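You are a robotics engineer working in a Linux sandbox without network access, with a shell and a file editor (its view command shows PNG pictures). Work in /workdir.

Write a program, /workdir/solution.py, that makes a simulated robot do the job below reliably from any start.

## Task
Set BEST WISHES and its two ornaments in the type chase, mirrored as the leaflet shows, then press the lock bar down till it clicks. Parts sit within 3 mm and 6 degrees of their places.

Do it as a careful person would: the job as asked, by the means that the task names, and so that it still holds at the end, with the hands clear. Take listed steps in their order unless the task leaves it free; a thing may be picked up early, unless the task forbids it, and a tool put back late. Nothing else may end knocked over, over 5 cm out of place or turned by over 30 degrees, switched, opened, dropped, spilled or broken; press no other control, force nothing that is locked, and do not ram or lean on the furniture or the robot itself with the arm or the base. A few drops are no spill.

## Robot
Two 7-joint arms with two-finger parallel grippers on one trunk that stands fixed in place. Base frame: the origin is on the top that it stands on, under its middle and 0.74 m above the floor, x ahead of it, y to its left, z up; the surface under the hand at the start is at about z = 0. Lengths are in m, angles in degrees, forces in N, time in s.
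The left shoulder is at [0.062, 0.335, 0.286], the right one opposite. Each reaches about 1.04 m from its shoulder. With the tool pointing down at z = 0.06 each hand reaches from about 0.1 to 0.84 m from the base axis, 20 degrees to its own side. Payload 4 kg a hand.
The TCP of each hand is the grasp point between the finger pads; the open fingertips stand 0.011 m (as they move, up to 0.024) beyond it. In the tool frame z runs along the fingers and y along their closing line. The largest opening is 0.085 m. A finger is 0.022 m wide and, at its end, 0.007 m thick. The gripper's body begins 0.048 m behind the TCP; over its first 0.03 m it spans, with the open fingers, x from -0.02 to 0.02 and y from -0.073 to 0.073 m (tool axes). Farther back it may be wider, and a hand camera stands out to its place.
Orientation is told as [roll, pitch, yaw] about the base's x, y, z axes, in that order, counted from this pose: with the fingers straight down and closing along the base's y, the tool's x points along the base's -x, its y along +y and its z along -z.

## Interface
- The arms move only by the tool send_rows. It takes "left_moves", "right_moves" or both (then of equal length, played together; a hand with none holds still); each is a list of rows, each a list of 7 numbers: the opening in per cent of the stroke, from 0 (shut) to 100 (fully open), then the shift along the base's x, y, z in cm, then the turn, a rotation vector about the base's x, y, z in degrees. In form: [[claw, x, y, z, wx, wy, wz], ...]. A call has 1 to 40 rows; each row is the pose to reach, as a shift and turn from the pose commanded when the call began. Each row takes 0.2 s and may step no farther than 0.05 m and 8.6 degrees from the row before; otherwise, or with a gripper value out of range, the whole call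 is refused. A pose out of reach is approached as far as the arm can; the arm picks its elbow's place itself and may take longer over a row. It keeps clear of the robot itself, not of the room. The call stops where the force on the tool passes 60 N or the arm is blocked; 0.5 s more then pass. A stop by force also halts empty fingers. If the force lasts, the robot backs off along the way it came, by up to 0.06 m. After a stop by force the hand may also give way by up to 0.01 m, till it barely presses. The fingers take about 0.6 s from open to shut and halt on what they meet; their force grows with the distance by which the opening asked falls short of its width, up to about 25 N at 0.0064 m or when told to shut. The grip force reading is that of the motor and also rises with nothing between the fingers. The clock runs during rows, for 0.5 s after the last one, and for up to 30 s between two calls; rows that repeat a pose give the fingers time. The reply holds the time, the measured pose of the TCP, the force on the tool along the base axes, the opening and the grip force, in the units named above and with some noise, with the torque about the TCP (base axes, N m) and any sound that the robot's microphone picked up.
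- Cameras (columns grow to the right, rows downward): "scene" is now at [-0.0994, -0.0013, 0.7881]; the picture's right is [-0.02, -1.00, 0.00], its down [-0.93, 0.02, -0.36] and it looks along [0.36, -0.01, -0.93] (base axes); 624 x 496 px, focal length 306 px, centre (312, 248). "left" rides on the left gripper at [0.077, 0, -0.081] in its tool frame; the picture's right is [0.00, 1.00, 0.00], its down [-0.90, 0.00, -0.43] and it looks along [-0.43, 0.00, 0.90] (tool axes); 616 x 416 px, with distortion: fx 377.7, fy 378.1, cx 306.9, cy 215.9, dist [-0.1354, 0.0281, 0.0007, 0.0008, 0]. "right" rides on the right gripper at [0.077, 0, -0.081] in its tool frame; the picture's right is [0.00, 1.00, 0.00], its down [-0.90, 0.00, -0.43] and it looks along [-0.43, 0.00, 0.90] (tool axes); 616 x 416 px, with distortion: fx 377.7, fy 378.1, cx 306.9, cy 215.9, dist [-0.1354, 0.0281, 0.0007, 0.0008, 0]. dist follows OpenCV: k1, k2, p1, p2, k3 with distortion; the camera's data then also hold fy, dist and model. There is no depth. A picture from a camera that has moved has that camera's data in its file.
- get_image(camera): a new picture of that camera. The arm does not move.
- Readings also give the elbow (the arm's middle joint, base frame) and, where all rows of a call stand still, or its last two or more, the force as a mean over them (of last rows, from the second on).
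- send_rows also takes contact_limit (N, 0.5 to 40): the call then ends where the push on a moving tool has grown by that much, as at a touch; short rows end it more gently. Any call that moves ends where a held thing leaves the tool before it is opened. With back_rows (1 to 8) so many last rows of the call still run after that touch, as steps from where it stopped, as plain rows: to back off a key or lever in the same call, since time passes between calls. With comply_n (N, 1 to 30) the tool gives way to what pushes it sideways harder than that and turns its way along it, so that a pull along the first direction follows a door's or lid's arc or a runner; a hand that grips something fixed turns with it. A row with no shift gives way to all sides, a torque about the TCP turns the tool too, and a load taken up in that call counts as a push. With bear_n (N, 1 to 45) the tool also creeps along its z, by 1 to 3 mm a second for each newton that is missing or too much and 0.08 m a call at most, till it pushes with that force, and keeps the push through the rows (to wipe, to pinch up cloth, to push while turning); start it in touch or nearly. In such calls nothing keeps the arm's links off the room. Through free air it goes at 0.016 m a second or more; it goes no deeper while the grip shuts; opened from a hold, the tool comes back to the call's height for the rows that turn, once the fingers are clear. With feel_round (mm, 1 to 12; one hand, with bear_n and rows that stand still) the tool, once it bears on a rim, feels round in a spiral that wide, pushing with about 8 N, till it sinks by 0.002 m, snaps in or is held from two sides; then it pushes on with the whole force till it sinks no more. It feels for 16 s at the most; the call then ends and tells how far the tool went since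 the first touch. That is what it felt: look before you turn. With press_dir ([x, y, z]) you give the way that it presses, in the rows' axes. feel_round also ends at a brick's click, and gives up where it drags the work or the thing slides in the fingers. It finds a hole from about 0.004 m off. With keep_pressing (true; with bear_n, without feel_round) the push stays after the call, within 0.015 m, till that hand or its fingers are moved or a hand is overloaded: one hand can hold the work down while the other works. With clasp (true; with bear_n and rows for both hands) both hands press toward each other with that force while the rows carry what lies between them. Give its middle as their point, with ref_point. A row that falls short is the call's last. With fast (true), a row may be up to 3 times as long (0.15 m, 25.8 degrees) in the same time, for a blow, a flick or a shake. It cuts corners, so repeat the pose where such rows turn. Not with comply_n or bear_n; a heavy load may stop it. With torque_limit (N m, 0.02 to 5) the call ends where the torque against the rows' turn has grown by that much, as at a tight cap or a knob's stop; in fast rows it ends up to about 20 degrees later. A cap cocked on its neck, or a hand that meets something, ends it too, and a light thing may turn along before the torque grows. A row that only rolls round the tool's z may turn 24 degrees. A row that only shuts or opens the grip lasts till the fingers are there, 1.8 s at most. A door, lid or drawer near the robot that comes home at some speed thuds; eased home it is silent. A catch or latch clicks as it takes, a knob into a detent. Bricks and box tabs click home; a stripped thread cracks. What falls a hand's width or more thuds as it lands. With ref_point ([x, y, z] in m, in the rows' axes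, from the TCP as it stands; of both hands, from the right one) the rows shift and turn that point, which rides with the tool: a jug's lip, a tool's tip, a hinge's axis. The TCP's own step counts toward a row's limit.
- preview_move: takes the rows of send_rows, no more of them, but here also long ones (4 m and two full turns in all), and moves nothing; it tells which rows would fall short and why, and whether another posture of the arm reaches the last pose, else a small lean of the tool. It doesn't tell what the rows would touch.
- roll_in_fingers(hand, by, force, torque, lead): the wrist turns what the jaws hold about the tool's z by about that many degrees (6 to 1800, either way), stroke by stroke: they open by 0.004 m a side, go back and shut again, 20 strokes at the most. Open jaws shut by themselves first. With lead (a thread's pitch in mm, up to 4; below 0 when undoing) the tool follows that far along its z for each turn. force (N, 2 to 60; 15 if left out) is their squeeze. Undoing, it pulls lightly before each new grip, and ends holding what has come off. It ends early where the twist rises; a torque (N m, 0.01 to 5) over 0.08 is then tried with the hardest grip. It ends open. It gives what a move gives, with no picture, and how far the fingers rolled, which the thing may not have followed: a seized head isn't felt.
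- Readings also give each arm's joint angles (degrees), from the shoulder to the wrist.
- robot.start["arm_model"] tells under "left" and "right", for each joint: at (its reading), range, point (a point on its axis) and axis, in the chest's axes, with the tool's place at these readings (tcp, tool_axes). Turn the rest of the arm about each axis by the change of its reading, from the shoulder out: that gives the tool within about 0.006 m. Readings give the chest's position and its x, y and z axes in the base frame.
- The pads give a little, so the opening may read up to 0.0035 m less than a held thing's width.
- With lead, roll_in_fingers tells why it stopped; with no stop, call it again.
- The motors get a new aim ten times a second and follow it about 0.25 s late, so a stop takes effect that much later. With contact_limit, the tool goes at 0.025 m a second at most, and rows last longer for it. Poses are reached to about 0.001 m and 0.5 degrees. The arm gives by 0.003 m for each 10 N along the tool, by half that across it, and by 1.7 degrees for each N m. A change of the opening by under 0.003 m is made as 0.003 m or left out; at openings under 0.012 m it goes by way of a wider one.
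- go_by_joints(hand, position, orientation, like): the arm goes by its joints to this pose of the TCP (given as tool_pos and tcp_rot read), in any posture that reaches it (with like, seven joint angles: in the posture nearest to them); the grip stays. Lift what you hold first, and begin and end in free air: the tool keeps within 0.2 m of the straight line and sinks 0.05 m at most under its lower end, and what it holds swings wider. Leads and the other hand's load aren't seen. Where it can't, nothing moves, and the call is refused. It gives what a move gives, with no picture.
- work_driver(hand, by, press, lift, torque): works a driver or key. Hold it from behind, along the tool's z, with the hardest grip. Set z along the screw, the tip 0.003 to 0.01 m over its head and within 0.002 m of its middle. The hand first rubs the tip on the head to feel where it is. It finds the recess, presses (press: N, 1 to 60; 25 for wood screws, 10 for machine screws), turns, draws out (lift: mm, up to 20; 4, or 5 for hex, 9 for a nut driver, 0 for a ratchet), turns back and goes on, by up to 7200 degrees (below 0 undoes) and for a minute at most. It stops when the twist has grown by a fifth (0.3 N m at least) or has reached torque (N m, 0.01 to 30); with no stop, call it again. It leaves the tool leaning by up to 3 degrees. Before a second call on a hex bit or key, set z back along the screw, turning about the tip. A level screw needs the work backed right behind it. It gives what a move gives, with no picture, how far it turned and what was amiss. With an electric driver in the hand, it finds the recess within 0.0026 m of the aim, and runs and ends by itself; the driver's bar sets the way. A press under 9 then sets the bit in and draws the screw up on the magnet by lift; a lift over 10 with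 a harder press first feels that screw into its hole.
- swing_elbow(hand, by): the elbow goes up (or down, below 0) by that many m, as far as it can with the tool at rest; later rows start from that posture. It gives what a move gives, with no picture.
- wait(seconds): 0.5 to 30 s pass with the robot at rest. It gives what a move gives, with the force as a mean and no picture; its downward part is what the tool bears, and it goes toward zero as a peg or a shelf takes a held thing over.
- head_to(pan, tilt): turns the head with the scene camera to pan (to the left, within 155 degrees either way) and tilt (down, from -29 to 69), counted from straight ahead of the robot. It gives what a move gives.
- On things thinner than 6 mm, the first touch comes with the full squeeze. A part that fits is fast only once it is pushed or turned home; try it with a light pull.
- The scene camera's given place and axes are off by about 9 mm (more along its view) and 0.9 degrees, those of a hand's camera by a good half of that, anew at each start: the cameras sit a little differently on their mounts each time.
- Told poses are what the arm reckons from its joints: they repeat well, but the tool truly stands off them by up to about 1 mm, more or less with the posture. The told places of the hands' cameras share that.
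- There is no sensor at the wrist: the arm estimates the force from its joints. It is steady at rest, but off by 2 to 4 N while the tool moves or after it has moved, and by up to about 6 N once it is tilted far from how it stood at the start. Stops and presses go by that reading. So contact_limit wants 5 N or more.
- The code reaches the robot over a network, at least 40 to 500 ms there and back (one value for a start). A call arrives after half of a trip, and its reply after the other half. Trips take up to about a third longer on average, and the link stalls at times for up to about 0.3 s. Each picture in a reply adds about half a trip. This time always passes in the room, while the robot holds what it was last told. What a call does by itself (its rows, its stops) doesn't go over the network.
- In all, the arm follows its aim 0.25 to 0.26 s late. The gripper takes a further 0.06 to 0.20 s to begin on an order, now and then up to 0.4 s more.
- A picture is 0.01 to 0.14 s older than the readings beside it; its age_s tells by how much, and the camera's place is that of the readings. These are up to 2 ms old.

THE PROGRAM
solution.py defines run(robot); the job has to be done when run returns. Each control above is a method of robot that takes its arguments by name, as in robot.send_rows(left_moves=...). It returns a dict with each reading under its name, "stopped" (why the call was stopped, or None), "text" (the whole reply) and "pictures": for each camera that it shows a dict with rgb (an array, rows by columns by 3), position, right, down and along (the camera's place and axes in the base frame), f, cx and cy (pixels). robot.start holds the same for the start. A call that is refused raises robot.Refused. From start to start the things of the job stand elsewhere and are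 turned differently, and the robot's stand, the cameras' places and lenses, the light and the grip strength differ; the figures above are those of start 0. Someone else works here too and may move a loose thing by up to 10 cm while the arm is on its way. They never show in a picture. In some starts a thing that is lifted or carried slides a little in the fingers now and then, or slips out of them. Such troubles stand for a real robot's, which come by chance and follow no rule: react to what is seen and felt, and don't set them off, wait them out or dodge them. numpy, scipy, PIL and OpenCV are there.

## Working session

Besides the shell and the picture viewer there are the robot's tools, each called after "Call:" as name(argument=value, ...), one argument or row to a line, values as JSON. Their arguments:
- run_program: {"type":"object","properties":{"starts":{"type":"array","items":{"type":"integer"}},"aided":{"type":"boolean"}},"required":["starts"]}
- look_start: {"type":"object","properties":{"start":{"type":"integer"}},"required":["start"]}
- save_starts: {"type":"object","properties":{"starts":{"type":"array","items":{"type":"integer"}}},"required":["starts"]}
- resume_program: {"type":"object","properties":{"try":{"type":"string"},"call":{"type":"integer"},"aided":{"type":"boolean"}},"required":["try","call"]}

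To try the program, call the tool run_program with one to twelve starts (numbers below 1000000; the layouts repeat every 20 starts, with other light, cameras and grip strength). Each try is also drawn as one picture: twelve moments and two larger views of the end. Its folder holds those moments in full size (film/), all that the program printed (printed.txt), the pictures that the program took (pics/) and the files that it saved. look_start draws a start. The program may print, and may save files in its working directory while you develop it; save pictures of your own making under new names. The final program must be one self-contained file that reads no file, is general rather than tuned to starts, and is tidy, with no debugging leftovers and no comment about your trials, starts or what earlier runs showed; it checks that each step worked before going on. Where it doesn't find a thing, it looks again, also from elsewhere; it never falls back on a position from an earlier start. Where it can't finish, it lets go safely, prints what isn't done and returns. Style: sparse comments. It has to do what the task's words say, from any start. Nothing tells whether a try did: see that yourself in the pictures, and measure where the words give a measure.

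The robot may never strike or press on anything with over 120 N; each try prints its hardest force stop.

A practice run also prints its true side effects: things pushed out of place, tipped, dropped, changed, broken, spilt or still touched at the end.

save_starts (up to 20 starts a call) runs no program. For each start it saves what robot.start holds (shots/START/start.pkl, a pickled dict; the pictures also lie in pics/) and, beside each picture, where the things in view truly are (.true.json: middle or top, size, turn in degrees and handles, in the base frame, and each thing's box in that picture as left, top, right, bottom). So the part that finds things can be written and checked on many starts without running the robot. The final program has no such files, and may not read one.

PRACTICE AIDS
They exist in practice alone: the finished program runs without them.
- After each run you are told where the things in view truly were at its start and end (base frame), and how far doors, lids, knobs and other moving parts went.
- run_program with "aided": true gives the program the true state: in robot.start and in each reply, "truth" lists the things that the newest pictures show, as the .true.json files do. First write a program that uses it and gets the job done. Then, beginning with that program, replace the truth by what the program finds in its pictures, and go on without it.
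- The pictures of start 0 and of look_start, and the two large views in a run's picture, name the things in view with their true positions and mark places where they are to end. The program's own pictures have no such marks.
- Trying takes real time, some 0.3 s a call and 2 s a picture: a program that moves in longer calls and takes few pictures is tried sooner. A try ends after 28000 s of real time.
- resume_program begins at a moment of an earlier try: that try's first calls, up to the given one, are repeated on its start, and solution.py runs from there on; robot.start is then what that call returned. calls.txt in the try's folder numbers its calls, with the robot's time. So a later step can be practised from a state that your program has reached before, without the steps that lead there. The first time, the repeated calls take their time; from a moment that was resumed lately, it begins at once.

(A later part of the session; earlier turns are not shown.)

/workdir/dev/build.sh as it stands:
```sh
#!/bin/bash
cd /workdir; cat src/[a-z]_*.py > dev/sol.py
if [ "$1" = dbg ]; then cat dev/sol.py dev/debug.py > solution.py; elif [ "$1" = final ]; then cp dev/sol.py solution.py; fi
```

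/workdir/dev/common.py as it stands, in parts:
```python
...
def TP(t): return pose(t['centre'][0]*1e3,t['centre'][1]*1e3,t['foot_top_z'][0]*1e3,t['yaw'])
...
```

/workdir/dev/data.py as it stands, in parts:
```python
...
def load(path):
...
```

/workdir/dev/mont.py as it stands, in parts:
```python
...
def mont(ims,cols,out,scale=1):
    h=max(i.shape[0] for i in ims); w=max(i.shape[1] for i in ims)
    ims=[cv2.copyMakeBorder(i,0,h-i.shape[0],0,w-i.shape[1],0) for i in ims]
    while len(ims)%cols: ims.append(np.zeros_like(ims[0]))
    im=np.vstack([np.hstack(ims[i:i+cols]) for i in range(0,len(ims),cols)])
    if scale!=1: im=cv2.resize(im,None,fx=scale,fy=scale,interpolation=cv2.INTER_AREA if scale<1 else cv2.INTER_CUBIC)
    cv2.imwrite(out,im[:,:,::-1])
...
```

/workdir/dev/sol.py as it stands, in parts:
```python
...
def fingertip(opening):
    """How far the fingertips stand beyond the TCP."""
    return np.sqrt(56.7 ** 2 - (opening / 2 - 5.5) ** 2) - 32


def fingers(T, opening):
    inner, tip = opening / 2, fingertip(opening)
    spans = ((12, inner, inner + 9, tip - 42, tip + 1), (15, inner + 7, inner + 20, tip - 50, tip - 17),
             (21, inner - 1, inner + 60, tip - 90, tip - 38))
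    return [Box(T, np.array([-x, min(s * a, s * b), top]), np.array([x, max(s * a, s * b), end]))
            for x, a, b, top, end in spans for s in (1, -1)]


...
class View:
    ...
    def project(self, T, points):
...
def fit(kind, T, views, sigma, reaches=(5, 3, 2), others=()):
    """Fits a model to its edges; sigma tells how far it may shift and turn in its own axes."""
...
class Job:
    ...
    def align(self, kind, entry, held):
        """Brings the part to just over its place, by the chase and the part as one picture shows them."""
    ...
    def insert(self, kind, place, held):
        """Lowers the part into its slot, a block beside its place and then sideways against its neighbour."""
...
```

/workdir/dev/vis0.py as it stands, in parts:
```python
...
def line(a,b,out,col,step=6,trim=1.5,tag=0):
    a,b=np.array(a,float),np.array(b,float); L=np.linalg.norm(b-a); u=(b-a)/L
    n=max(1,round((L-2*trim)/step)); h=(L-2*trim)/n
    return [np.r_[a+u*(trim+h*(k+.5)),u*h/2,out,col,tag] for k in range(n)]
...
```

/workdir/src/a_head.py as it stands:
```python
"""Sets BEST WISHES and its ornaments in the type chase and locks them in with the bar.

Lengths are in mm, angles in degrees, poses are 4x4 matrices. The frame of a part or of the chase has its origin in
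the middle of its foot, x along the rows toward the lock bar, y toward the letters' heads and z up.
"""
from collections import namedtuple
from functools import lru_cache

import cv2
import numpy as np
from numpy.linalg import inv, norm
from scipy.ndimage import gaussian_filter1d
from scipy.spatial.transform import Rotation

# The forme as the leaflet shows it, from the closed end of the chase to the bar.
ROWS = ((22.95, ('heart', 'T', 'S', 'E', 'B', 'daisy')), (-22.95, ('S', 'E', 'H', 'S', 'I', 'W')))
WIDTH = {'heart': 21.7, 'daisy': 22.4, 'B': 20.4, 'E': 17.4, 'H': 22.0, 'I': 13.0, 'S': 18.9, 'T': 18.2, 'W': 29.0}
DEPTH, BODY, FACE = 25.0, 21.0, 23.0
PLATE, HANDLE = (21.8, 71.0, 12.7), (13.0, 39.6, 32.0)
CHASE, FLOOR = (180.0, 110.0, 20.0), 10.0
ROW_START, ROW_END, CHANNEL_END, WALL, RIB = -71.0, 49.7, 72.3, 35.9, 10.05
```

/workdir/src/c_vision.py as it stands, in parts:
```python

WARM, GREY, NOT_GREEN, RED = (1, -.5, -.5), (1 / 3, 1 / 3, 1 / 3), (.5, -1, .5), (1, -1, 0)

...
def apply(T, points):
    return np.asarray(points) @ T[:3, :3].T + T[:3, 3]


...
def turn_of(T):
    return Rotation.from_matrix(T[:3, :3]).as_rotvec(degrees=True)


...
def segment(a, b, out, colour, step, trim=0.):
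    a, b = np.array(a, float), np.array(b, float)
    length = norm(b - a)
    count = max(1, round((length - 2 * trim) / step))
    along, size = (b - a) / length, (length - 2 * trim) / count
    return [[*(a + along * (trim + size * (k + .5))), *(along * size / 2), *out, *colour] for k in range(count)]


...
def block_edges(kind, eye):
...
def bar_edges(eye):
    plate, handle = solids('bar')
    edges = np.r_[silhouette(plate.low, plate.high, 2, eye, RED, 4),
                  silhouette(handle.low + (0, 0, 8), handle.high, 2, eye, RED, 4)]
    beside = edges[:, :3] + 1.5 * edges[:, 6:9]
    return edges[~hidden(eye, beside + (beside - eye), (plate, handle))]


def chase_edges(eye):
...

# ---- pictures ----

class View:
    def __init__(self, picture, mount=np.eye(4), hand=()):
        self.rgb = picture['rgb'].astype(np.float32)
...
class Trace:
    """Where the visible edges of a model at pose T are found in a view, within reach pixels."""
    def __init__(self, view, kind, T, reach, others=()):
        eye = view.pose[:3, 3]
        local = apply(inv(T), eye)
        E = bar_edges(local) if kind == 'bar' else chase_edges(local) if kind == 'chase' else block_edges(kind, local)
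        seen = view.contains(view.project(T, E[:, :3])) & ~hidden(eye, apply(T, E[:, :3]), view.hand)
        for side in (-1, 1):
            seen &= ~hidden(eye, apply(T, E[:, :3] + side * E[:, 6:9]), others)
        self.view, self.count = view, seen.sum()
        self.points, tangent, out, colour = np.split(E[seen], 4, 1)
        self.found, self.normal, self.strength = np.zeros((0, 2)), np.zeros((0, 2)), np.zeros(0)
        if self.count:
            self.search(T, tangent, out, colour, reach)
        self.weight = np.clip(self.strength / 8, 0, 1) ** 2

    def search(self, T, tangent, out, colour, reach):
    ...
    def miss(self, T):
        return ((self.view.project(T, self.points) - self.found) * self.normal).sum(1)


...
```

Call:
run_program(
  starts=[9,10,11,12,13,14],
  aided=true,
)

```text
start 9: the program ran to its end; ended at 415 s after 268 calls; force stops 0; side effects: none; picture: runs/010_start9/film.png
truly, at the start (base frame, m): type chase middle [0.205, 0.151, 0.01], turned -72.0 degrees; heart ornament block middle [0.275, -0.125, 0.016], turned -90.0 degrees; letter t block middle [0.205, 0.357, 0.016], turned -90.0 degrees; letter s block middle [0.205, -0.23, 0.016], turned -90.0 degrees; letter e block middle [0.275, 0.303, 0.016], turned -90.0 degrees; letter b block middle [0.205, 0.411, 0.016], turned -90.0 degrees; daisy ornament block middle [0.275, -0.18, 0.016], turned -90.0 degrees; letter s block middle [0.275, 0.357, 0.016], turned -90.0 degrees; letter e block middle [0.275, -0.23, 0.016], turned -90.0 degrees; letter h block middle [0.205, -0.125, 0.016], turned -90.0 degrees; letter s block middle [0.275, 0.411, 0.016], turned -90.0 degrees; letter i block middle [0.205, 0.303, 0.016], turned -90.0 degrees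; letter w block middle [0.205, -0.18, 0.016], turned -90.0 degrees; lock bar middle [0.24, -0.274, 0.02], turned -90.0 degrees; type leaflet middle [0.493, 0.057, 0.133], turned -89.0 degrees; linen tub middle [0.35, -0.47, 0.035], turned -90.0 degrees
truly, at the end (base frame, m): type chase middle [0.205, 0.151, 0.01], turned -72.0 degrees; heart ornament block middle [0.208, 0.215, 0.022], turned -72.0 degrees; letter t block middle [0.214, 0.196, 0.022], turned -72.0 degrees; letter s block middle [0.22, 0.178, 0.022], turned -72.0 degrees; letter e block middle [0.226, 0.161, 0.022], turned -72.0 degrees; letter b block middle [0.232, 0.143, 0.022], turned -72.0 degrees; daisy ornament block middle [0.239, 0.123, 0.022], turned -72.0 degrees; letter s block middle [0.164, 0.202, 0.022], turned -72.0 degrees; letter e block middle [0.17, 0.185, 0.022], turned -72.0 degrees; letter h block middle [0.177, 0.166, 0.022], turned -72.0 degrees; letter s block middle [0.183, 0.147, 0.022], turned -72.0 degrees; letter i block middle [0.188, 0.131, 0.022], turned -72.0 degrees; letter w block middle [0.194, 0.112, 0.022], turned -72.0 degrees; lock bar middle [0.225, 0.093, 0.026], turned -72.0 degrees
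The forme is set and the bar has clicked.

start 10: the program ran to its end; ended at 162 s after 103 calls; force stops 0; side effects: none; picture: runs/010_start10/film.png
truly, at the start (base frame, m): type chase middle [0.224, 0.146, 0.01], turned -101.0 degrees; heart ornament block middle [0.275, -0.125, 0.016], turned -90.0 degrees; letter t block middle [0.202, 0.352, 0.016], turned -87.0 degrees; letter s block middle [0.205, -0.23, 0.016], turned -90.0 degrees; letter e block middle [0.274, 0.302, 0.016], turned -87.0 degrees; letter b block middle [0.199, 0.406, 0.016], turned -87.0 degrees; daisy ornament block middle [0.275, -0.18, 0.016], turned -90.0 degrees; letter s block middle [0.272, 0.356, 0.016], turned -87.0 degrees; letter e block middle [0.275, -0.23, 0.016], turned -90.0 degrees; letter h block middle [0.205, -0.125, 0.016], turned -90.0 degrees; letter s block middle [0.269, 0.41, 0.016], turned -87.0 degrees; letter i block middle [0.205, 0.298, 0.016], turned -87.0 degrees; letter w block middle [0.205, -0.18, 0.016], turned -90.0 degrees; lock bar middle [0.24, -0.274, 0.02], turned -90.0 degrees; type leaflet middle [0.491, 0.047, 0.133], turned -83.0 degrees; green type tray middle [0.24, -0.195, 0.006], turned -90.0 degrees
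truly, at the end (base frame, m): type chase middle [0.224, 0.146, 0.01], turned -101.0 degrees; heart ornament block middle [0.245, -0.12, 0.016], turned -86.0 degrees; letter t block middle [0.202, 0.352, 0.016], turned -87.0 degrees; letter s block middle [0.205, -0.23, 0.016], turned -90.0 degrees; letter e block middle [0.274, 0.302, 0.016], turned -87.0 degrees; letter b block middle [0.199, 0.406, 0.016], turned -87.0 degrees; daisy ornament block middle [0.275, -0.18, 0.016], turned -90.0 degrees; letter s block middle [0.272, 0.356, 0.016], turned -87.0 degrees; letter e block middle [0.275, -0.23, 0.016], turned -90.0 degrees; letter h block middle [0.202, -0.126, 0.016], turned -88.0 degrees; letter s block middle [0.269, 0.41, 0.016], turned -87.0 degrees; letter i block middle [0.205, 0.298, 0.016], turned -87.0 degrees; letter w block middle [0.205, -0.18, 0.016], turned -90.0 degrees; lock bar middle [0.24, -0.274, 0.02], turned -90.0 degrees
Stopped: heart could not be set. Not done: heart, T, S, E, B, daisy, S, E, H, S, I, W, bar.

start 11: the program ran to its end; ended at 439 s after 272 calls; force stops 0; side effects: none; picture: runs/010_start11/film.png
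truly, at the start (base frame, m): type chase middle [0.268, 0.09, 0.01], turned -82.0 degrees; heart ornament block middle [0.325, -0.175, 0.016], turned -90.0 degrees; letter t block middle [0.255, 0.307, 0.016], turned -90.0 degrees; letter s block middle [0.255, -0.28, 0.016], turned -90.0 degrees; letter e block middle [0.325, 0.253, 0.016], turned -90.0 degrees; letter b block middle [0.255, 0.361, 0.016], turned -90.0 degrees; daisy ornament block middle [0.325, -0.23, 0.016], turned -90.0 degrees; letter s block middle [0.325, 0.307, 0.016], turned -90.0 degrees; letter e block middle [0.325, -0.28, 0.016], turned -90.0 degrees; letter h block middle [0.255, -0.175, 0.016], turned -90.0 degrees; letter s block middle [0.325, 0.361, 0.016], turned -90.0 degrees; letter i block middle [0.255, 0.253, 0.016], turned -90.0 degrees; letter w block middle [0.255, -0.23, 0.016], turned -90.0 degrees; lock bar middle [0.29, -0.324, 0.02], turned -90.0 degrees; type leaflet middle [0.551, -0.006, 0.133], turned -98.0 degrees; linen tub middle [0.4, -0.52, 0.035], turned -90.0 degrees
truly, at the end (base frame, m): type chase middle [0.268, 0.09, 0.01], turned -82.0 degrees; heart ornament block middle [0.283, 0.153, 0.022], turned -82.0 degrees; letter t block middle [0.285, 0.133, 0.022], turned -82.0 degrees; letter s block middle [0.288, 0.115, 0.022], turned -82.0 degrees; letter e block middle [0.291, 0.097, 0.022], turned -82.0 degrees; letter b block middle [0.293, 0.078, 0.022], turned -81.0 degrees; daisy ornament block middle [0.297, 0.057, 0.022], turned -81.0 degrees; letter s block middle [0.236, 0.148, 0.022], turned -82.0 degrees; letter e block middle [0.239, 0.13, 0.022], turned -82.0 degrees; letter h block middle [0.242, 0.11, 0.022], turned -82.0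 degrees; letter s block middle [0.245, 0.09, 0.022], turned -82.0 degrees; letter i block middle [0.247, 0.074, 0.022], turned -82.0 degrees; letter w block middle [0.25, 0.053, 0.022], turned -82.0 degrees; lock bar middle [0.277, 0.03, 0.026], turned -82.0 degrees
The forme is set and the bar has clicked.

start 12: the program ran to its end; ended at 377 s after 269 calls; force stops 0; side effects: none; picture: runs/010_start12/film.png
truly, at the start (base frame, m): type chase middle [0.237, 0.151, 0.01], turned -97.0 degrees; heart ornament block middle [0.272, -0.123, 0.016], turned -87.0 degrees; letter t block middle [0.205, 0.357, 0.016], turned -90.0 degrees; letter s block middle [0.208, -0.231, 0.016], turned -87.0 degrees; letter e block middle [0.275, 0.303, 0.016], turned -90.0 degrees; letter b block middle [0.205, 0.411, 0.016], turned -90.0 degrees; daisy ornament block middle [0.275, -0.178, 0.016], turned -87.0 degrees; letter s block middle [0.275, 0.357, 0.016], turned -90.0 degrees; letter e block middle [0.278, -0.227, 0.016], turned -87.0 degrees; letter h block middle [0.202, -0.127, 0.016], turned -87.0 degrees; letter s block middle [0.275, 0.411, 0.016], turned -90.0 degrees; letter i block middle [0.205, 0.303, 0.016], turned -90.0 degrees; letter w block middle [0.205, -0.181, 0.016], turned -87.0 degrees; lock bar middle [0.245, -0.273, 0.02], turned -87.0 degrees; type leaflet middle [0.505, 0.048, 0.133], turned -75.0 degrees; linen tub middle [0.35, -0.47, 0.035], turned -90.0 degrees
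truly, at the end (base frame, m): type chase middle [0.237, 0.151, 0.01], turned -97.0 degrees; heart ornament block middle [0.267, 0.208, 0.022], turned -97.0 degrees; letter t block middle [0.265, 0.188, 0.022], turned -97.0 degrees; letter s block middle [0.263, 0.17, 0.022], turned -97.0 degrees; letter e block middle [0.26, 0.152, 0.022], turned -97.0 degrees; letter b block middle [0.258, 0.133, 0.022], turned -97.0 degrees; daisy ornament block middle [0.256, 0.111, 0.022], turned -97.0 degrees; letter s block middle [0.222, 0.215, 0.022], turned -97.0 degrees; letter e block middle [0.22, 0.197, 0.022], turned -97.0 degrees; letter h block middle [0.218, 0.177, 0.022], turned -97.0 degrees; letter s block middle [0.215, 0.157, 0.022], turned -97.0 degrees; letter i block middle [0.213, 0.141, 0.022], turned -97.0 degrees; letter w block middle [0.211, 0.12, 0.022], turned -97.0 degrees; lock bar middle [0.231, 0.09, 0.026], turned -97.0 degrees
The forme is set and the bar has clicked.

start 13: the program ran to its end; ended at 452 s after 280 calls; force stops 0; side effects: none; picture: runs/010_start13/film.png
truly, at the start (base frame, m): type chase middle [0.212, 0.103, 0.01], turned -86.0 degrees; heart ornament block middle [0.27, -0.178, 0.016], turned -90.0 degrees; letter t block middle [0.202, 0.302, 0.016], turned -92.0 degrees; letter s block middle [0.201, -0.284, 0.016], turned -90.0 degrees; letter e block middle [0.271, 0.246, 0.016], turned -92.0 degrees; letter b block middle [0.204, 0.356, 0.016], turned -92.0 degrees; daisy ornament block middle [0.271, -0.233, 0.016], turned -90.0 degrees; letter s block middle [0.272, 0.3, 0.016], turned -92.0 degrees; letter e block middle [0.271, -0.283, 0.016], turned -90.0 degrees; letter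 h block middle [0.2, -0.179, 0.016], turned -90.0 degrees; letter s block middle [0.274, 0.354, 0.016], turned -92.0 degrees; letter i block middle [0.201, 0.248, 0.016], turned -92.0 degrees; letter w block middle [0.201, -0.234, 0.016], turned -90.0 degrees; lock bar middle [0.237, -0.328, 0.02], turned -90.0 degrees; type leaflet middle [0.516, 0.016, 0.133], turned -86.0 degrees; linen tub middle [0.35, -0.52, 0.035], turned -90.0 degrees
truly, at the end (base frame, m): type chase middle [0.212, 0.103, 0.01], turned -86.0 degrees; heart ornament block middle [0.23, 0.164, 0.022], turned -86.0 degrees; letter t block middle [0.232, 0.144, 0.022], turned -86.0 degrees; letter s block middle [0.233, 0.126, 0.022], turned -86.0 degrees; letter e block middle [0.234, 0.107, 0.022], turned -86.0 degrees; letter b block middle [0.236, 0.088, 0.022], turned -86.0 degrees; daisy ornament block middle [0.237, 0.067, 0.022], turned -86.0 degrees; letter s block middle [0.185, 0.162, 0.022], turned -86.0 degrees; letter e block middle [0.186, 0.144, 0.022], turned -86.0 degrees; letter h block middle [0.188, 0.124, 0.022], turned -86.0 degrees; letter s block middle [0.189, 0.104, 0.022], turned -86.0 degrees; letter i block middle [0.19, 0.088, 0.022], turned -86.0 degrees; letter w block middle [0.192, 0.067, 0.022], turned -86.0 degrees; lock bar middle [0.216, 0.041, 0.026], turned -86.0 degrees
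The forme is set and the bar has clicked.

start 14: the program ran to its end; ended at 590 s after 368 calls; force stops 0; side effects: none; picture: runs/010_start14/film.png
truly, at the start (base frame, m): type chase middle [0.227, 0.138, 0.01], turned -95.0 degrees; heart ornament block middle [0.275, -0.125, 0.016], turned -90.0 degrees; letter t block middle [0.205, 0.357, 0.016], turned -90.0 degrees; letter s block middle [0.205, -0.23, 0.016], turned -90.0 degrees; letter e block middle [0.275, 0.303, 0.016], turned -90.0 degrees; letter b block middle [0.205, 0.411, 0.016], turned -90.0 degrees; daisy ornament block middle [0.275, -0.18, 0.016], turned -90.0 degrees; letter s block middle [0.275, 0.357, 0.016], turned -90.0 degrees; letter e block middle [0.275, -0.23, 0.016], turned -90.0 degrees; letter h block middle [0.205, -0.125, 0.016], turned -90.0 degrees; letter s block middle [0.275, 0.411, 0.016], turned -90.0 degrees; letter i block middle [0.205, 0.303, 0.016], turned -90.0 degrees; letter w block middle [0.205, -0.18, 0.016], turned -90.0 degrees; lock bar middle [0.24, -0.274, 0.02], turned -90.0 degrees; linen tub middle [0.35, -0.47, 0.035], turned -90.0 degrees; cream napkin middle [0.313, -0.481, 0.028], its own corners [[0.417, -0.433, 0.015], [0.416, -0.505, 0.005], [0.216, -0.549, 0.049], [0.282, -0.407, 0.005]], 28% lying open
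truly, at the end (base frame, m): type chase middle [0.227, 0.138, 0.01], turned -95.0 degrees; heart ornament block middle [0.251, 0.11, 0.026], turned -94.0 degrees; letter t block middle [0.205, 0.357, 0.016], turned -90.0 degrees; letter s block middle [0.205, -0.23, 0.016], turned -90.0 degrees; letter e block middle [0.275, 0.303, 0.016], turned -90.0 degrees; letter b block middle [0.205, 0.411, 0.016], turned -90.0 degrees; daisy ornament block middle [0.275, -0.18, 0.016], turned -90.0 degrees; letter s block middle [0.275, 0.357, 0.016], turned -90.0 degrees; letter e block middle [0.275, -0.23, 0.016], turned -90.0 degrees; letter h block middle [0.205, -0.125, 0.016], turned -90.0 degrees; letter s block middle [0.275, 0.411, 0.016], turned -90.0 degrees; letter i block middle [0.205, 0.303, 0.016], turned -90.0 degrees; letter w block middle [0.205, -0.18, 0.016], turned -90.0 degrees; lock bar middle [0.24, -0.274, 0.02], turned -90.0 degrees
Stopped: heart could not be set. Not done: heart, T, S, E, B, daisy, S, E, H, S, I, W, bar.
```

```bash
cd /workdir; python3 dev/summ.py runs/010_start*
```

```text
010_start10 cal [-2.5  2.1  0. ] [-0.5  0.1 -0.1] picks 8 surv 14 aligns 1 min agree pick 0.05 hand 9.00 chase 9.00 placed 9.00 placed [0 0 0 0] hand [0 0 0 0] ['real 88.6']
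      TRUTH heart ornament block [ 245. -120.   16.] foot 4.0 yaw -86.0 tilt 0
      TRUTH letter h block [ 203. -127.   16.] foot 4.0 yaw -89.0 tilt 0
      GIVE_UP
010_start11 cal [2.3 0.7 0.5] [0.7 0.5 0.4] picks 13 surv 6 aligns 26 min agree pick 0.77 hand 0.38 chase 0.92 placed 0.80 placed [0.8 0.4 0.9 0.4] hand [2.1 2.3 1.9 1.4] ['real 229.']
010_start12 cal [-3.1 -0.2  0.6] [-0.2  0.6  0.4] picks 14 surv 7 aligns 26 min agree pick 0.00 hand 0.32 chase 0.96 placed 0.77 placed [0.8 0.4 0.8 0.9] hand [2.1 2.3 1.9 1.4] ['real 206.']
      TRUTH heart ornament block [ 244. -110.   16.] foot 4.0 yaw -88.0 tilt 0
010_start13 cal [-0.2  0.7 -0.1] [ 0.2 -0.9  0.1] picks 13 surv 6 aligns 26 min agree pick 0.91 hand 0.43 chase 0.92 placed 0.85 placed [0.8 0.3 0.8 0.6] hand [1.4 1.  1.1 1. ] ['real 235.']
010_start14 cal [-0.8  2.2 -0.2] [ 0.8  0.9 -0.3] picks 8 surv 118 aligns 1 min agree pick 0.30 hand 9.00 chase 9.00 placed 9.00 placed [0 0 0 0] hand [0 0 0 0] ['real 331.']
      109 align<insert<set_part (257.0 163.3 79.1|85.2 t0.2) n14 e [  1.6 -24.2  -0.4] F [-0.3  0.   2.6] w0.0 ['stopped in row 13 (right hand): the held thing left the tool; the commanded pose is now the measured one']
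      TRUTH heart ornament block [251. 110.  26.] foot 9.0 yaw -94.0 tilt 37
      SEEK heart
      SEEK heart
      SEEK heart
      SEEK heart
      SEEK heart
      SEEK heart
      SEEK heart
      SEEK heart
      GIVE_UP
010_start9 cal [ 2.1 -1.2  0.2] [ 1.1 -0.6  0.2] picks 14 surv 7 aligns 26 min agree pick 0.00 hand 0.35 chase 0.93 placed 0.65 placed [0.5 0.3 0.9 0.3] hand [1.2 1.8 0.8 0.7] ['real 218.']
      TRUTH letter e block [202. 355.  16.] foot 4.0 yaw -86.0 tilt 0
```

```bash
cd /workdir; cat >> dev/common.py <<'E'
def shots(d):
    S=pickle.load(open(d+'/shots.pkl','rb'))
    for p in S: p['rgb']=cv2.imdecode(p['rgb'],1)
    return S
def view_of(p): return View(p,p['mount'],fingers(p['T'],p['w']))
E
grep -A22 "^PICK heart" runs/010_start10/log.txt | sed -n 1,28p | grep -v SURVEY | cut -c1-200; echo; grep -A14 "^PICK heart" runs/010_start14/log.txt | sed -n 8,15p | cut -c1-200; python3 - <<'E'
import sys; sys.path.insert(0,'dev')
from common import *
A=shots('runs/010_start10'); B=shots('runs/010_start14')
mont([A[22]['rgb'],B[21]['rgb']],2,'pics/o.png')
E
```

```text
PICK heart(274.6 -123.6 2.7|-90.0 t0.0)
   78 use<pick<h (259.6 -309.4 169.8|-89.9 t17.9) n2 e [0.  0.3 0.4] F [-2.2  0.3  0.1] w85.3 
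   92 pick<h<set_part (275.0 -127.2 64.8|89.9 t0.2) n9 e [ 0.4 -1.4  0.3] F [-1.1 -0.2  2.8] w41.6 
   pic 20 pick<h<set_part
   TRUTH heart ornament block [ 245. -120.   16.] foot 4.0 yaw -86.0 tilt 0
   fit pick<h<set_part heart (263.3 -114.8 2.6|-89.6 t0.0) agree 0.05/43
   94 look_down_on<survey<h (275.7 -173.1 170.1|90.1 t18.3) n5 e [1.1 0.5 0.1] F [ 1.1 -0.1 -1. ] w84.8 
   pic 21 look_down_on<survey<h
PICK heart(243.7 -118.3 2.4|-86.2 t0.0)
   96 pick<h<set_part (242.6 -119.6 63.9|94.0 t0.4) n5 e [-1.2  0.8 -0.3] F [-0.4 -0.4  1.3] w40.7 
   pic 22 pick<h<set_part
   fit pick<h<set_part heart (243.4 -117.4 3.4|-86.3 t0.0) agree 0.95/43
   98 pick<h<set_part (243.8 -120.4 57.1|93.9 t0.1) n2 e [ 0.2 -0.9 -0.1] F [1.8 0.2 1.5] w40.7 
   99 pick<h<set_part (244.2 -119.1 47.9|93.4 t0.0) n6 e [0.6 0.4 8.7] F [ 0.5 -0.5  1.4] w40.7 ['stopped in row 5 (right hand): the force on the tool changed by as much as was asked; the commanded po
   102 look_down_on<survey<h (243.9 -168.3 169.7|90.3 t17.7) n6 e [ 0.2 -0.  -0.3] F [ 2.4 -1.2  1.4] w85.3 
   pic 23 look_down_on<survey<h
PICK heart(243.8 -118.2 5.5|-86.3 t0.0)
   104 pick<h<set_part (243.1 -120.7 66.7|93.5 t0.0) n5 e [-0.8 -0.4 -0.5] F [ 0.1 -1.8  1.7] w40.7 
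   pic 24 pick<h<set_part
   fit pick<h<set_part heart (243.7 -117.4 3.4|-86.5 t0.0) agree 0.93/43
   106 pick<h<set_part (243.9 -119.7 57.3|93.5 t0.1) n2 e [ 0.1 -0.1  0.1] F [ 0.4 -2.   1.4] w40.7 
   107 pick<h<set_part (244.5 -118.3 47.7|93.5 t0.1) n6 e [0.7 1.3 8.5] F [ 0.3 -2.1  1.4] w40.7 ['stopped in row 5 (right hand): the force on the tool changed by as much as was asked; the commanded p
   110 look_down_on<survey<h (243.6 -168.8 169.9|90.2 t17.9) n6 e [-0.2 -0.6 -0.1] F [ 1.3 -0.9 -3. ] w85.3 
   pic 25 look_down_on<survey<h
PICK heart(243.9 -118.0 5.1|-86.5 t0.0)

   105 grip<pick<h (274.3 -124.7 40.8|90.1 t0.2) n1 e [0.  0.  0.1] F [ 0.  -0.9  2.9] w25.2 
   106 pick<h<set_part (274.7 -124.9 79.4|90.1 t0.2) n4 e [ 0.4 -0.2 -0.1] F [-0.3 -0.5  0.8] w25.2 
   109 align<insert<set_part (257.0 163.3 79.1|85.2 t0.2) n14 e [  1.6 -24.2  -0.4] F [-0.3  0.   2.6] w0.0 ['stopped in row 13 (right hand): the held thing left the tool; the commanded pose is now th
   110 grip<let_go<set_part (256.9 163.1 79.1|85.2 t0.2) n1 e [-0.1 -0.2  0. ] F [-0.3  0.2  2.9] w33.9 
   112 let_go<set_part (256.5 163.2 114.2|85.3 t0.2) n4 e [-0.4  0.1  0.1] F [ 0.6 -1.1  0.1] w33.9 
   113 look_down_on<survey<h (257.3 114.8 169.9|89.7 t17.7) n4 e [ 0.3 -0.5 -0.1] F [-0.9  1.4  0.7] w85.1 
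   pic 21 look_down_on<survey<h
   TRUTH heart ornament block [251. 110.  26.] foot 9.0 yaw -94.0 tilt 37
```

View /workdir/pics/o.png

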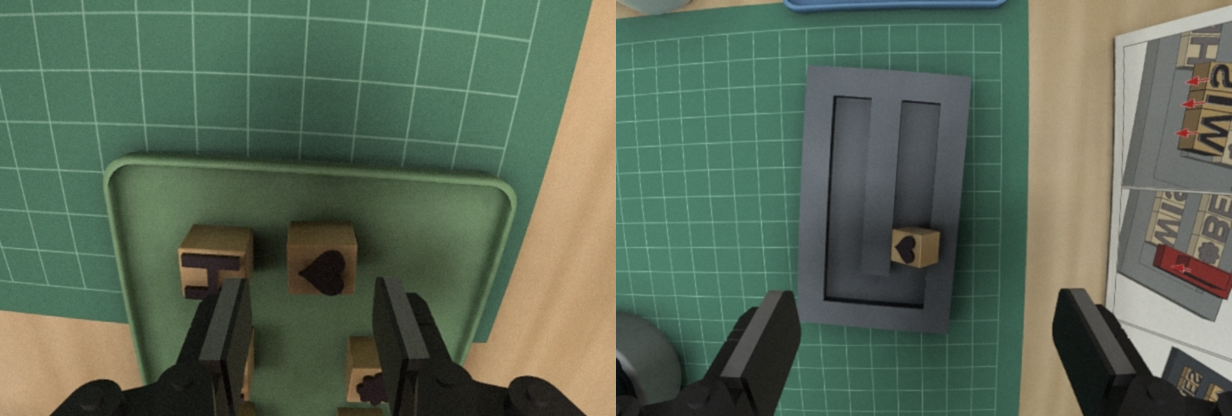

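```bash
cd /workdir; python3 - <<'E'
import sys; sys.path.insert(0,'dev')
from common import *
ims=[]
for s,i in ((13,10),(12,1)):
    S=shots(f'runs/010_start{s}'); p=S[i]; m=[q for q in S if q['cam']==p['cam'] and 'calibrate' not in q['name']][0]['mount']
    v=View(p,m); print(p['cam'],p['name'],p['w'])
    im=cv2.resize(np.clip((v.rgb/255)**.6*300,0,255).astype(np.uint8),None,fx=3,fy=3,interpolation=cv2.INTER_CUBIC)
    for sg in (1,-1):
        c=np.array([[x,sg*y,z] for x in(-11,11) for y in(p['w']/2,p['w']/2+7) for z in (fingertip(p['w'])-37,fingertip(p['w']))])
        uv=((v.project(p['T'],c)+.5)*3-.5).astype(int)
        for a in range(8):
            for b in (1,2,4):
                if a^b>a: cv2.line(im,tuple(uv[a]),tuple(uv[a^b]),(255,255,0),1)
    ims+= [im[780:,:520],im[780:,-560:-40]]
mont(ims,4,'pics/o.png',.8)
print(fingertip(85.3))
for s in (11,12,10):
    S=shots(f'runs/010_start{s}')
    for cam in ('right','left'):
        m=[q for q in S if q['cam']==cam and 'calibrate' not in q['name']][0]['mount']
        Q=[q for q in S if q['cam']==cam and 'calibrate' in q['name']]; t=TP([t for t in Q[0]['truth'] if 'chase' in t['name']][0])
        print(s,cam,*[np.round((inv(t)@fit('chase',t,[View(q,m,fingers(q['T'],q['w']))],(8,8,3,.5,.5,2),(12,6,3,2)).pose)[:3,3],1) for q in Q])
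E
```

```text
left calibrate<h 85.1
right calibrate<h 85.2
10.834186113430476
11 right [-0.5  2.4 -0.1] [-0.4  2.5 -0. ] [-0.4  2.4  0.1] [-0.2  2.4 -0.1] [-0.5  2.3 -0.2] [-0.4  2.3 -0. ] [-0.2  2.4 -0.1]
11 left [-0.3  0.7 -0.1] [-0.3  0.7 -0.1] [-0.2  0.6 -0.2] [-0.6  0.9 -0.1] [-0.3  0.7 -0.1] [-0.5  0.9  0. ] [-0.3  0.7  0. ]
12 right [ 0.9 -3.1 -0.1] [ 0.6 -3.1  0.1] [ 0.5 -3.  -0. ] [ 0.5 -2.9  0. ] [ 0.6 -3.2 -0.3] [ 0.5 -3.1 -0. ] [ 0.9 -3.   0.2]
12 left [-0.7 -0.1  0.3] [-0.1 -0.2  0.1] [-0.5 -0.3 -0. ] [-0.5 -0.3  0.1] [-0.7 -0.2 -0. ] [-0.6 -0.1  0.2] [-0.3 -0.3  0.1]
10 right [-1.7 -2.8  0.5] [-1.5 -2.8 -0.3] [-1.4 -2.8 -0.1] [-1.6 -2.8  0.4] [-1.8 -2.9  0.1] [-1.7 -2.8  0.2] [-1.9 -2.7 -0.2]
10 left [ 0.4 -0.3  0.3] [ 0.2 -0.5  0.2] [-0.2 -0.7 -0.1] [ 0.  -0.6  0.1] [-0.4 -0.4 -0.1] [ 0.1 -0.5  0. ] [ 0.2 -0.6 -0.3]
```

View /workdir/pics/o.png

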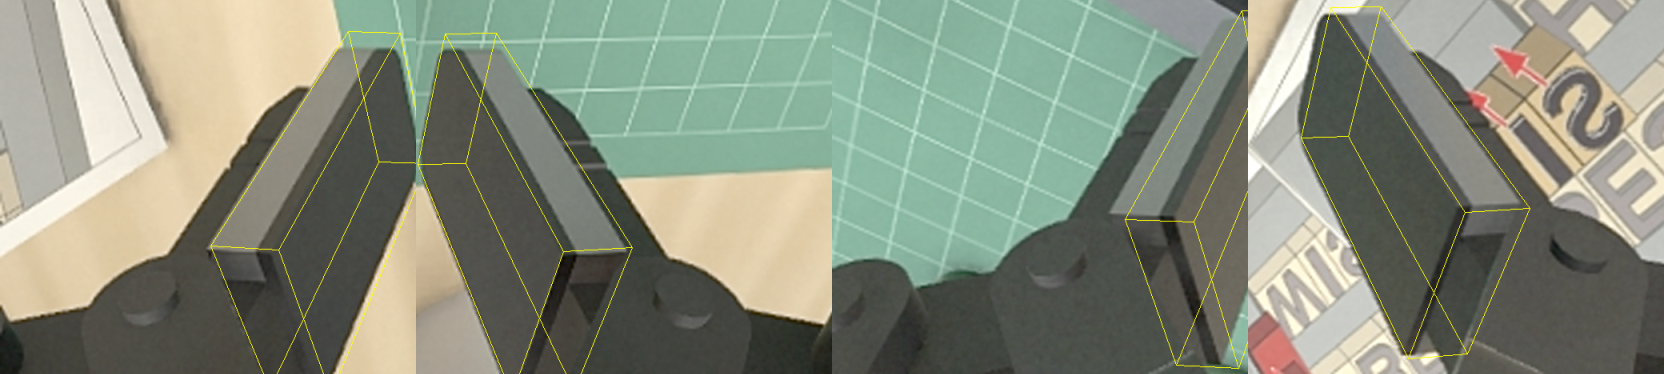

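```bash
cd /workdir; python3 - <<'E'
s=open('src/c_vision.py').read()
s=s.replace("""

# ---- pictures ----
""","""

def pad_edges():
    \"\"\"The free edges of the fully opened finger pads, in the tool frame.\"\"\"
    half, inner, tip = PAD
    edges = []
    for s in (1, -1):
        edges += segment((half, s * inner, tip), (-half, s * inner, tip), (0, -s, 0), DARK, 3, 4)
        edges += segment((-half, s * inner, tip), (-half, s * inner, tip - 30), (0, -s, 0), DARK, 3, 4)
        edges += segment((half - 1, s * inner, tip - .8), (half - 1, s * (inner + 7), tip - .8), (0, 0, 1), DARK, 1.2, 1.5)
    return np.array(edges)


def model_edges(kind, eye):
    if kind in WIDTH:
        return block_edges(kind, eye)
    return pad_edges() if kind == 'pads' else bar_edges(eye) if kind == 'bar' else chase_edges(eye)


# ---- pictures ----
""").replace("""        local = apply(inv(T), eye)
        E = bar_edges(local) if kind == 'bar' else chase_edges(local) if kind == 'chase' else block_edges(kind, local)
""","""        E = model_edges(kind, apply(inv(T), eye))
""").replace("WARM, GREY, NOT_GREEN, RED = (1, -.5, -.5), (1 / 3, 1 / 3, 1 / 3), (.5, -1, .5), (1, -1, 0)","WARM, GREY, DARK, NOT_GREEN, RED = (1, -.5, -.5), (1 / 3,) * 3, (-1 / 3,) * 3, (.5, -1, .5), (1, -1, 0)")
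open('src/c_vision.py','w').write(s)
s=open('src/a_head.py').read()
s=s.replace("49.7, 72.3, 35.9, 10.05\n","49.7, 72.3, 35.9, 10.05\nPAD = 11.0, 42.6, 10.8\n")
open('src/a_head.py','w').write(s)
E
dev/build.sh; cat > dev/t5.py <<'E'
from common import *
import re
R=[]
for d in ['runs/009_start0']+[f'runs/010_start{s}' for s in range(9,15)]:
    S=shots(d); L=open(d+'/log.txt').read()
    for cam in ('right','left'):
        m=[q for q in S if q['cam']==cam and 'calibrate' not in q['name']][0]['mount']
        Q=[q for q in S if q['cam']==cam and 'calibrate' in q['name']]
        v=View(Q[0],m); v.rgb=np.mean([q['rgb'] for q in Q],0).astype(np.float32); T=Q[0]['T']
        f=fit('pads',T,[v],(3,3,3,0,0,0),(12,6,3,2)); t=Trace(v,'pads',f.pose,2); ms=t.miss(f.pose)
        g=fit('pads',T,[v],(3,3,3,.5,.5,.5),(12,6,3,2))
        ys=[]
        for i,q in enumerate(S):
            if q['cam']==cam and q['name'].startswith('align'):
                mm=re.search(r'pic %d align.*\n(?:   TRUTH.*\n)*   fit in_hand\S* (\S+) \((\S+) (\S+) (\S+)\|'%i,L)
                if mm: ys.append(apply(inv(q['T']),[float(x) for x in mm.groups()[1:]])[1])
        n=len(ms)//2; R.append(ms)
        print(d[-7:],cam,(inv(T)@f.pose)[:3,3],'agree %.2f'%f.agree,'res',np.array([ms[a:b].mean() for a,b in((0,5),(5,12),(12,15),(15,20),(20,27),(27,30))]),'rot',turn_of(inv(T)@g.pose),'held y %.2f sd %.2f'%(np.mean(ys),np.std(ys)) if ys else '')
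E
python3 dev/t5.py
```

```text
_start0 right [2.01 0.5  0.  ] agree 0.79 res [-0.01  0.37  1.65  0.03  0.71  2.5 ] rot [0.02 0.01 0.01] held y 0.15 sd 0.14
_start0 left [-0.39 -0.32  0.13] agree 0.80 res [ 0.12 -0.08  2.5  -0.12  0.08  2.5 ] rot [-0.05  0.01  0.06] held y -0.35 sd 0.18
_start9 right [-0.92  1.94  0.26] agree 0.80 res [-0.24  0.16  2.46  0.16 -0.11  2.5 ] rot [ 0.08  0.01 -0.09] held y 1.49 sd 0.14
_start9 left [ 1.22 -0.28  0.79] agree 0.80 res [ 0.12 -0.08  2.5  -0.12  0.08  2.5 ] rot [-0.06 -0.01  0.04] held y 0.03 sd 0.14
start10 right [ 0.87 -2.53  1.39] agree 0.79 res [-0.33  0.16  2.21  0.03  0.37  2.5 ] rot [ 0.07 -0.05 -0.04] 
start10 left [ 0.11  0.88 -0.25] agree 0.79 res [ 0.01  0.37  1.59 -0.1   0.8   2.3 ] rot [-0.04 -0.03  0.03] 
start11 right [0.8  2.73 0.03] agree 0.80 res [-0.21  0.14  2.43  0.12 -0.07  2.5 ] rot [ 0.06 -0.   -0.09] held y 2.28 sd 0.32
start11 left [ 0.61 -0.5   0.17] agree 0.80 res [-0.02  0.02  2.5   0.01 -0.02  2.5 ] rot [-0.01 -0.01 -0.02] held y -0.42 sd 0.11
start12 right [ 0.23 -2.09 -0.02] agree 0.80 res [-0.11  0.09  2.26  0.02  0.    1.71] rot [ 0.06 -0.02  0.02] held y -2.18 sd 0.20
start12 left [-0.1   0.58 -0.12] agree 0.80 res [-0.18  0.13  2.34  0.09 -0.05  2.5 ] rot [ 0.06 -0.03 -0.1 ] held y 0.66 sd 0.09
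start13 right [ 1.01  0.49 -0.5 ] agree 0.80 res [-0.06  0.09  2.12 -0.5   0.25  1.54] rot [-0.07 -0.07  0.07] held y 0.74 sd 0.21
start13 left [ 0.17 -0.51 -0.17] agree 0.80 res [-0.14  0.12  2.1  -0.1   0.1   2.32] rot [ 0.01 -0.07  0.  ] held y -0.48 sd 0.22
start14 right [ 1.72 -0.94 -0.11] agree 0.80 res [-0.25  0.17  2.24  0.1  -0.03  2.5 ] rot [ 0.07 -0.03 -0.05] 
start14 left [-0.72 -0.49  0.12] agree 0.79 res [-0.08  0.43  1.59 -0.1   0.82  2.5 ] rot [-0.02 -0.02  0.03] 
```

```bash
cd /workdir && ls && ls runs | tail -20 && wc src/*.py dev/*.py && cat src/a_head.py && cat dev/build.sh
```

```text
dev
log.txt
pics
runs
shots
solution.py
src
start0
006_start3
006_start5
006_start8
006_start9
007_start0
008_start1
008_start2
008_start3
008_start4
008_start5
008_start6
008_start7
008_start8
009_start0
010_start10
010_start11
010_start12
010_start13
010_start14
010_start9
    23    183   1063 src/a_head.py
    19    205   1498 src/b_glyphs.py
   339   2127  14707 src/c_vision.py
    89    453   3990 src/d_arm.py
   332   1784  14543 src/e_job.py
    44    207   2492 dev/base.py
    69    240   4102 dev/collect.py
    27    111   1453 dev/common.py
    10     19    325 dev/data.py
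    67    443   3481 dev/debug.py
    30     74   1533 dev/geo.py
    24     64   1272 dev/kin.py
    26     60   1784 dev/m1.py
    14     36    877 dev/m2.py
    36    119   2075 dev/m3.py
    37    127   2147 dev/m4.py
    16     54    811 dev/m5.py
    55    207   3438 dev/m6.py
    18     60    912 dev/m7.py
    42    158   2654 dev/m8.py
     8     52    487 dev/mkglyph.py
    19     50   1506 dev/mkpoly0.py
    12     50    737 dev/mont.py
    44    132   2651 dev/mot.py
   802   4752  35801 dev/sol.py
    14    140   1379 dev/summ.py
    44    187   2650 dev/t1.py
    25    117   1774 dev/t2.py
    23    106   1367 dev/t3.py
    11     47    588 dev/t4.py
    18     96   1199 dev/t5.py
     6     27    261 dev/v1.py
    10     36    353 dev/v2.py
    87    232   4805 dev/vis0.py
  2440  12755 120715 total
"""Sets BEST WISHES and its ornaments in the type chase and locks them in with the bar.

Lengths are in mm, angles in degrees, poses are 4x4 matrices. The frame of a part or of the chase has its origin in
the middle of its foot, x along the rows toward the lock bar, y toward the letters' heads and z up.
"""
from collections import namedtuple
from functools import lru_cache

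import cv2
import numpy as np
from numpy.linalg import inv, norm
from scipy.ndimage import gaussian_filter1d
from scipy.spatial.transform import Rotation

# The forme as the leaflet shows it, from the closed end of the chase to the bar.
ROWS = ((22.95, ('heart', 'T', 'S', 'E', 'B', 'daisy')), (-22.95, ('S', 'E', 'H', 'S', 'I', 'W')))
WIDTH = {'heart': 21.7, 'daisy': 22.4, 'B': 20.4, 'E': 17.4, 'H': 22.0, 'I': 13.0, 'S': 18.9, 'T': 18.2, 'W': 29.0}
DEPTH, BODY, FACE = 25.0, 21.0, 23.0
PLATE, HANDLE = (21.8, 71.0, 12.7), (13.0, 39.6, 32.0)
CHASE, FLOOR = (180.0, 110.0, 20.0), 10.0
ROW_START, ROW_END, CHANNEL_END, WALL, RIB = -71.0, 49.7, 72.3, 35.9, 10.05
PAD = 11.0, 42.6, 10.8

#!/bin/bash
cd /workdir; cat src/[a-z]_*.py > dev/sol.py
if [ "$1" = dbg ]; then cat dev/sol.py dev/debug.py > solution.py; elif [ "$1" = final ]; then cp dev/sol.py solution.py; fi
```

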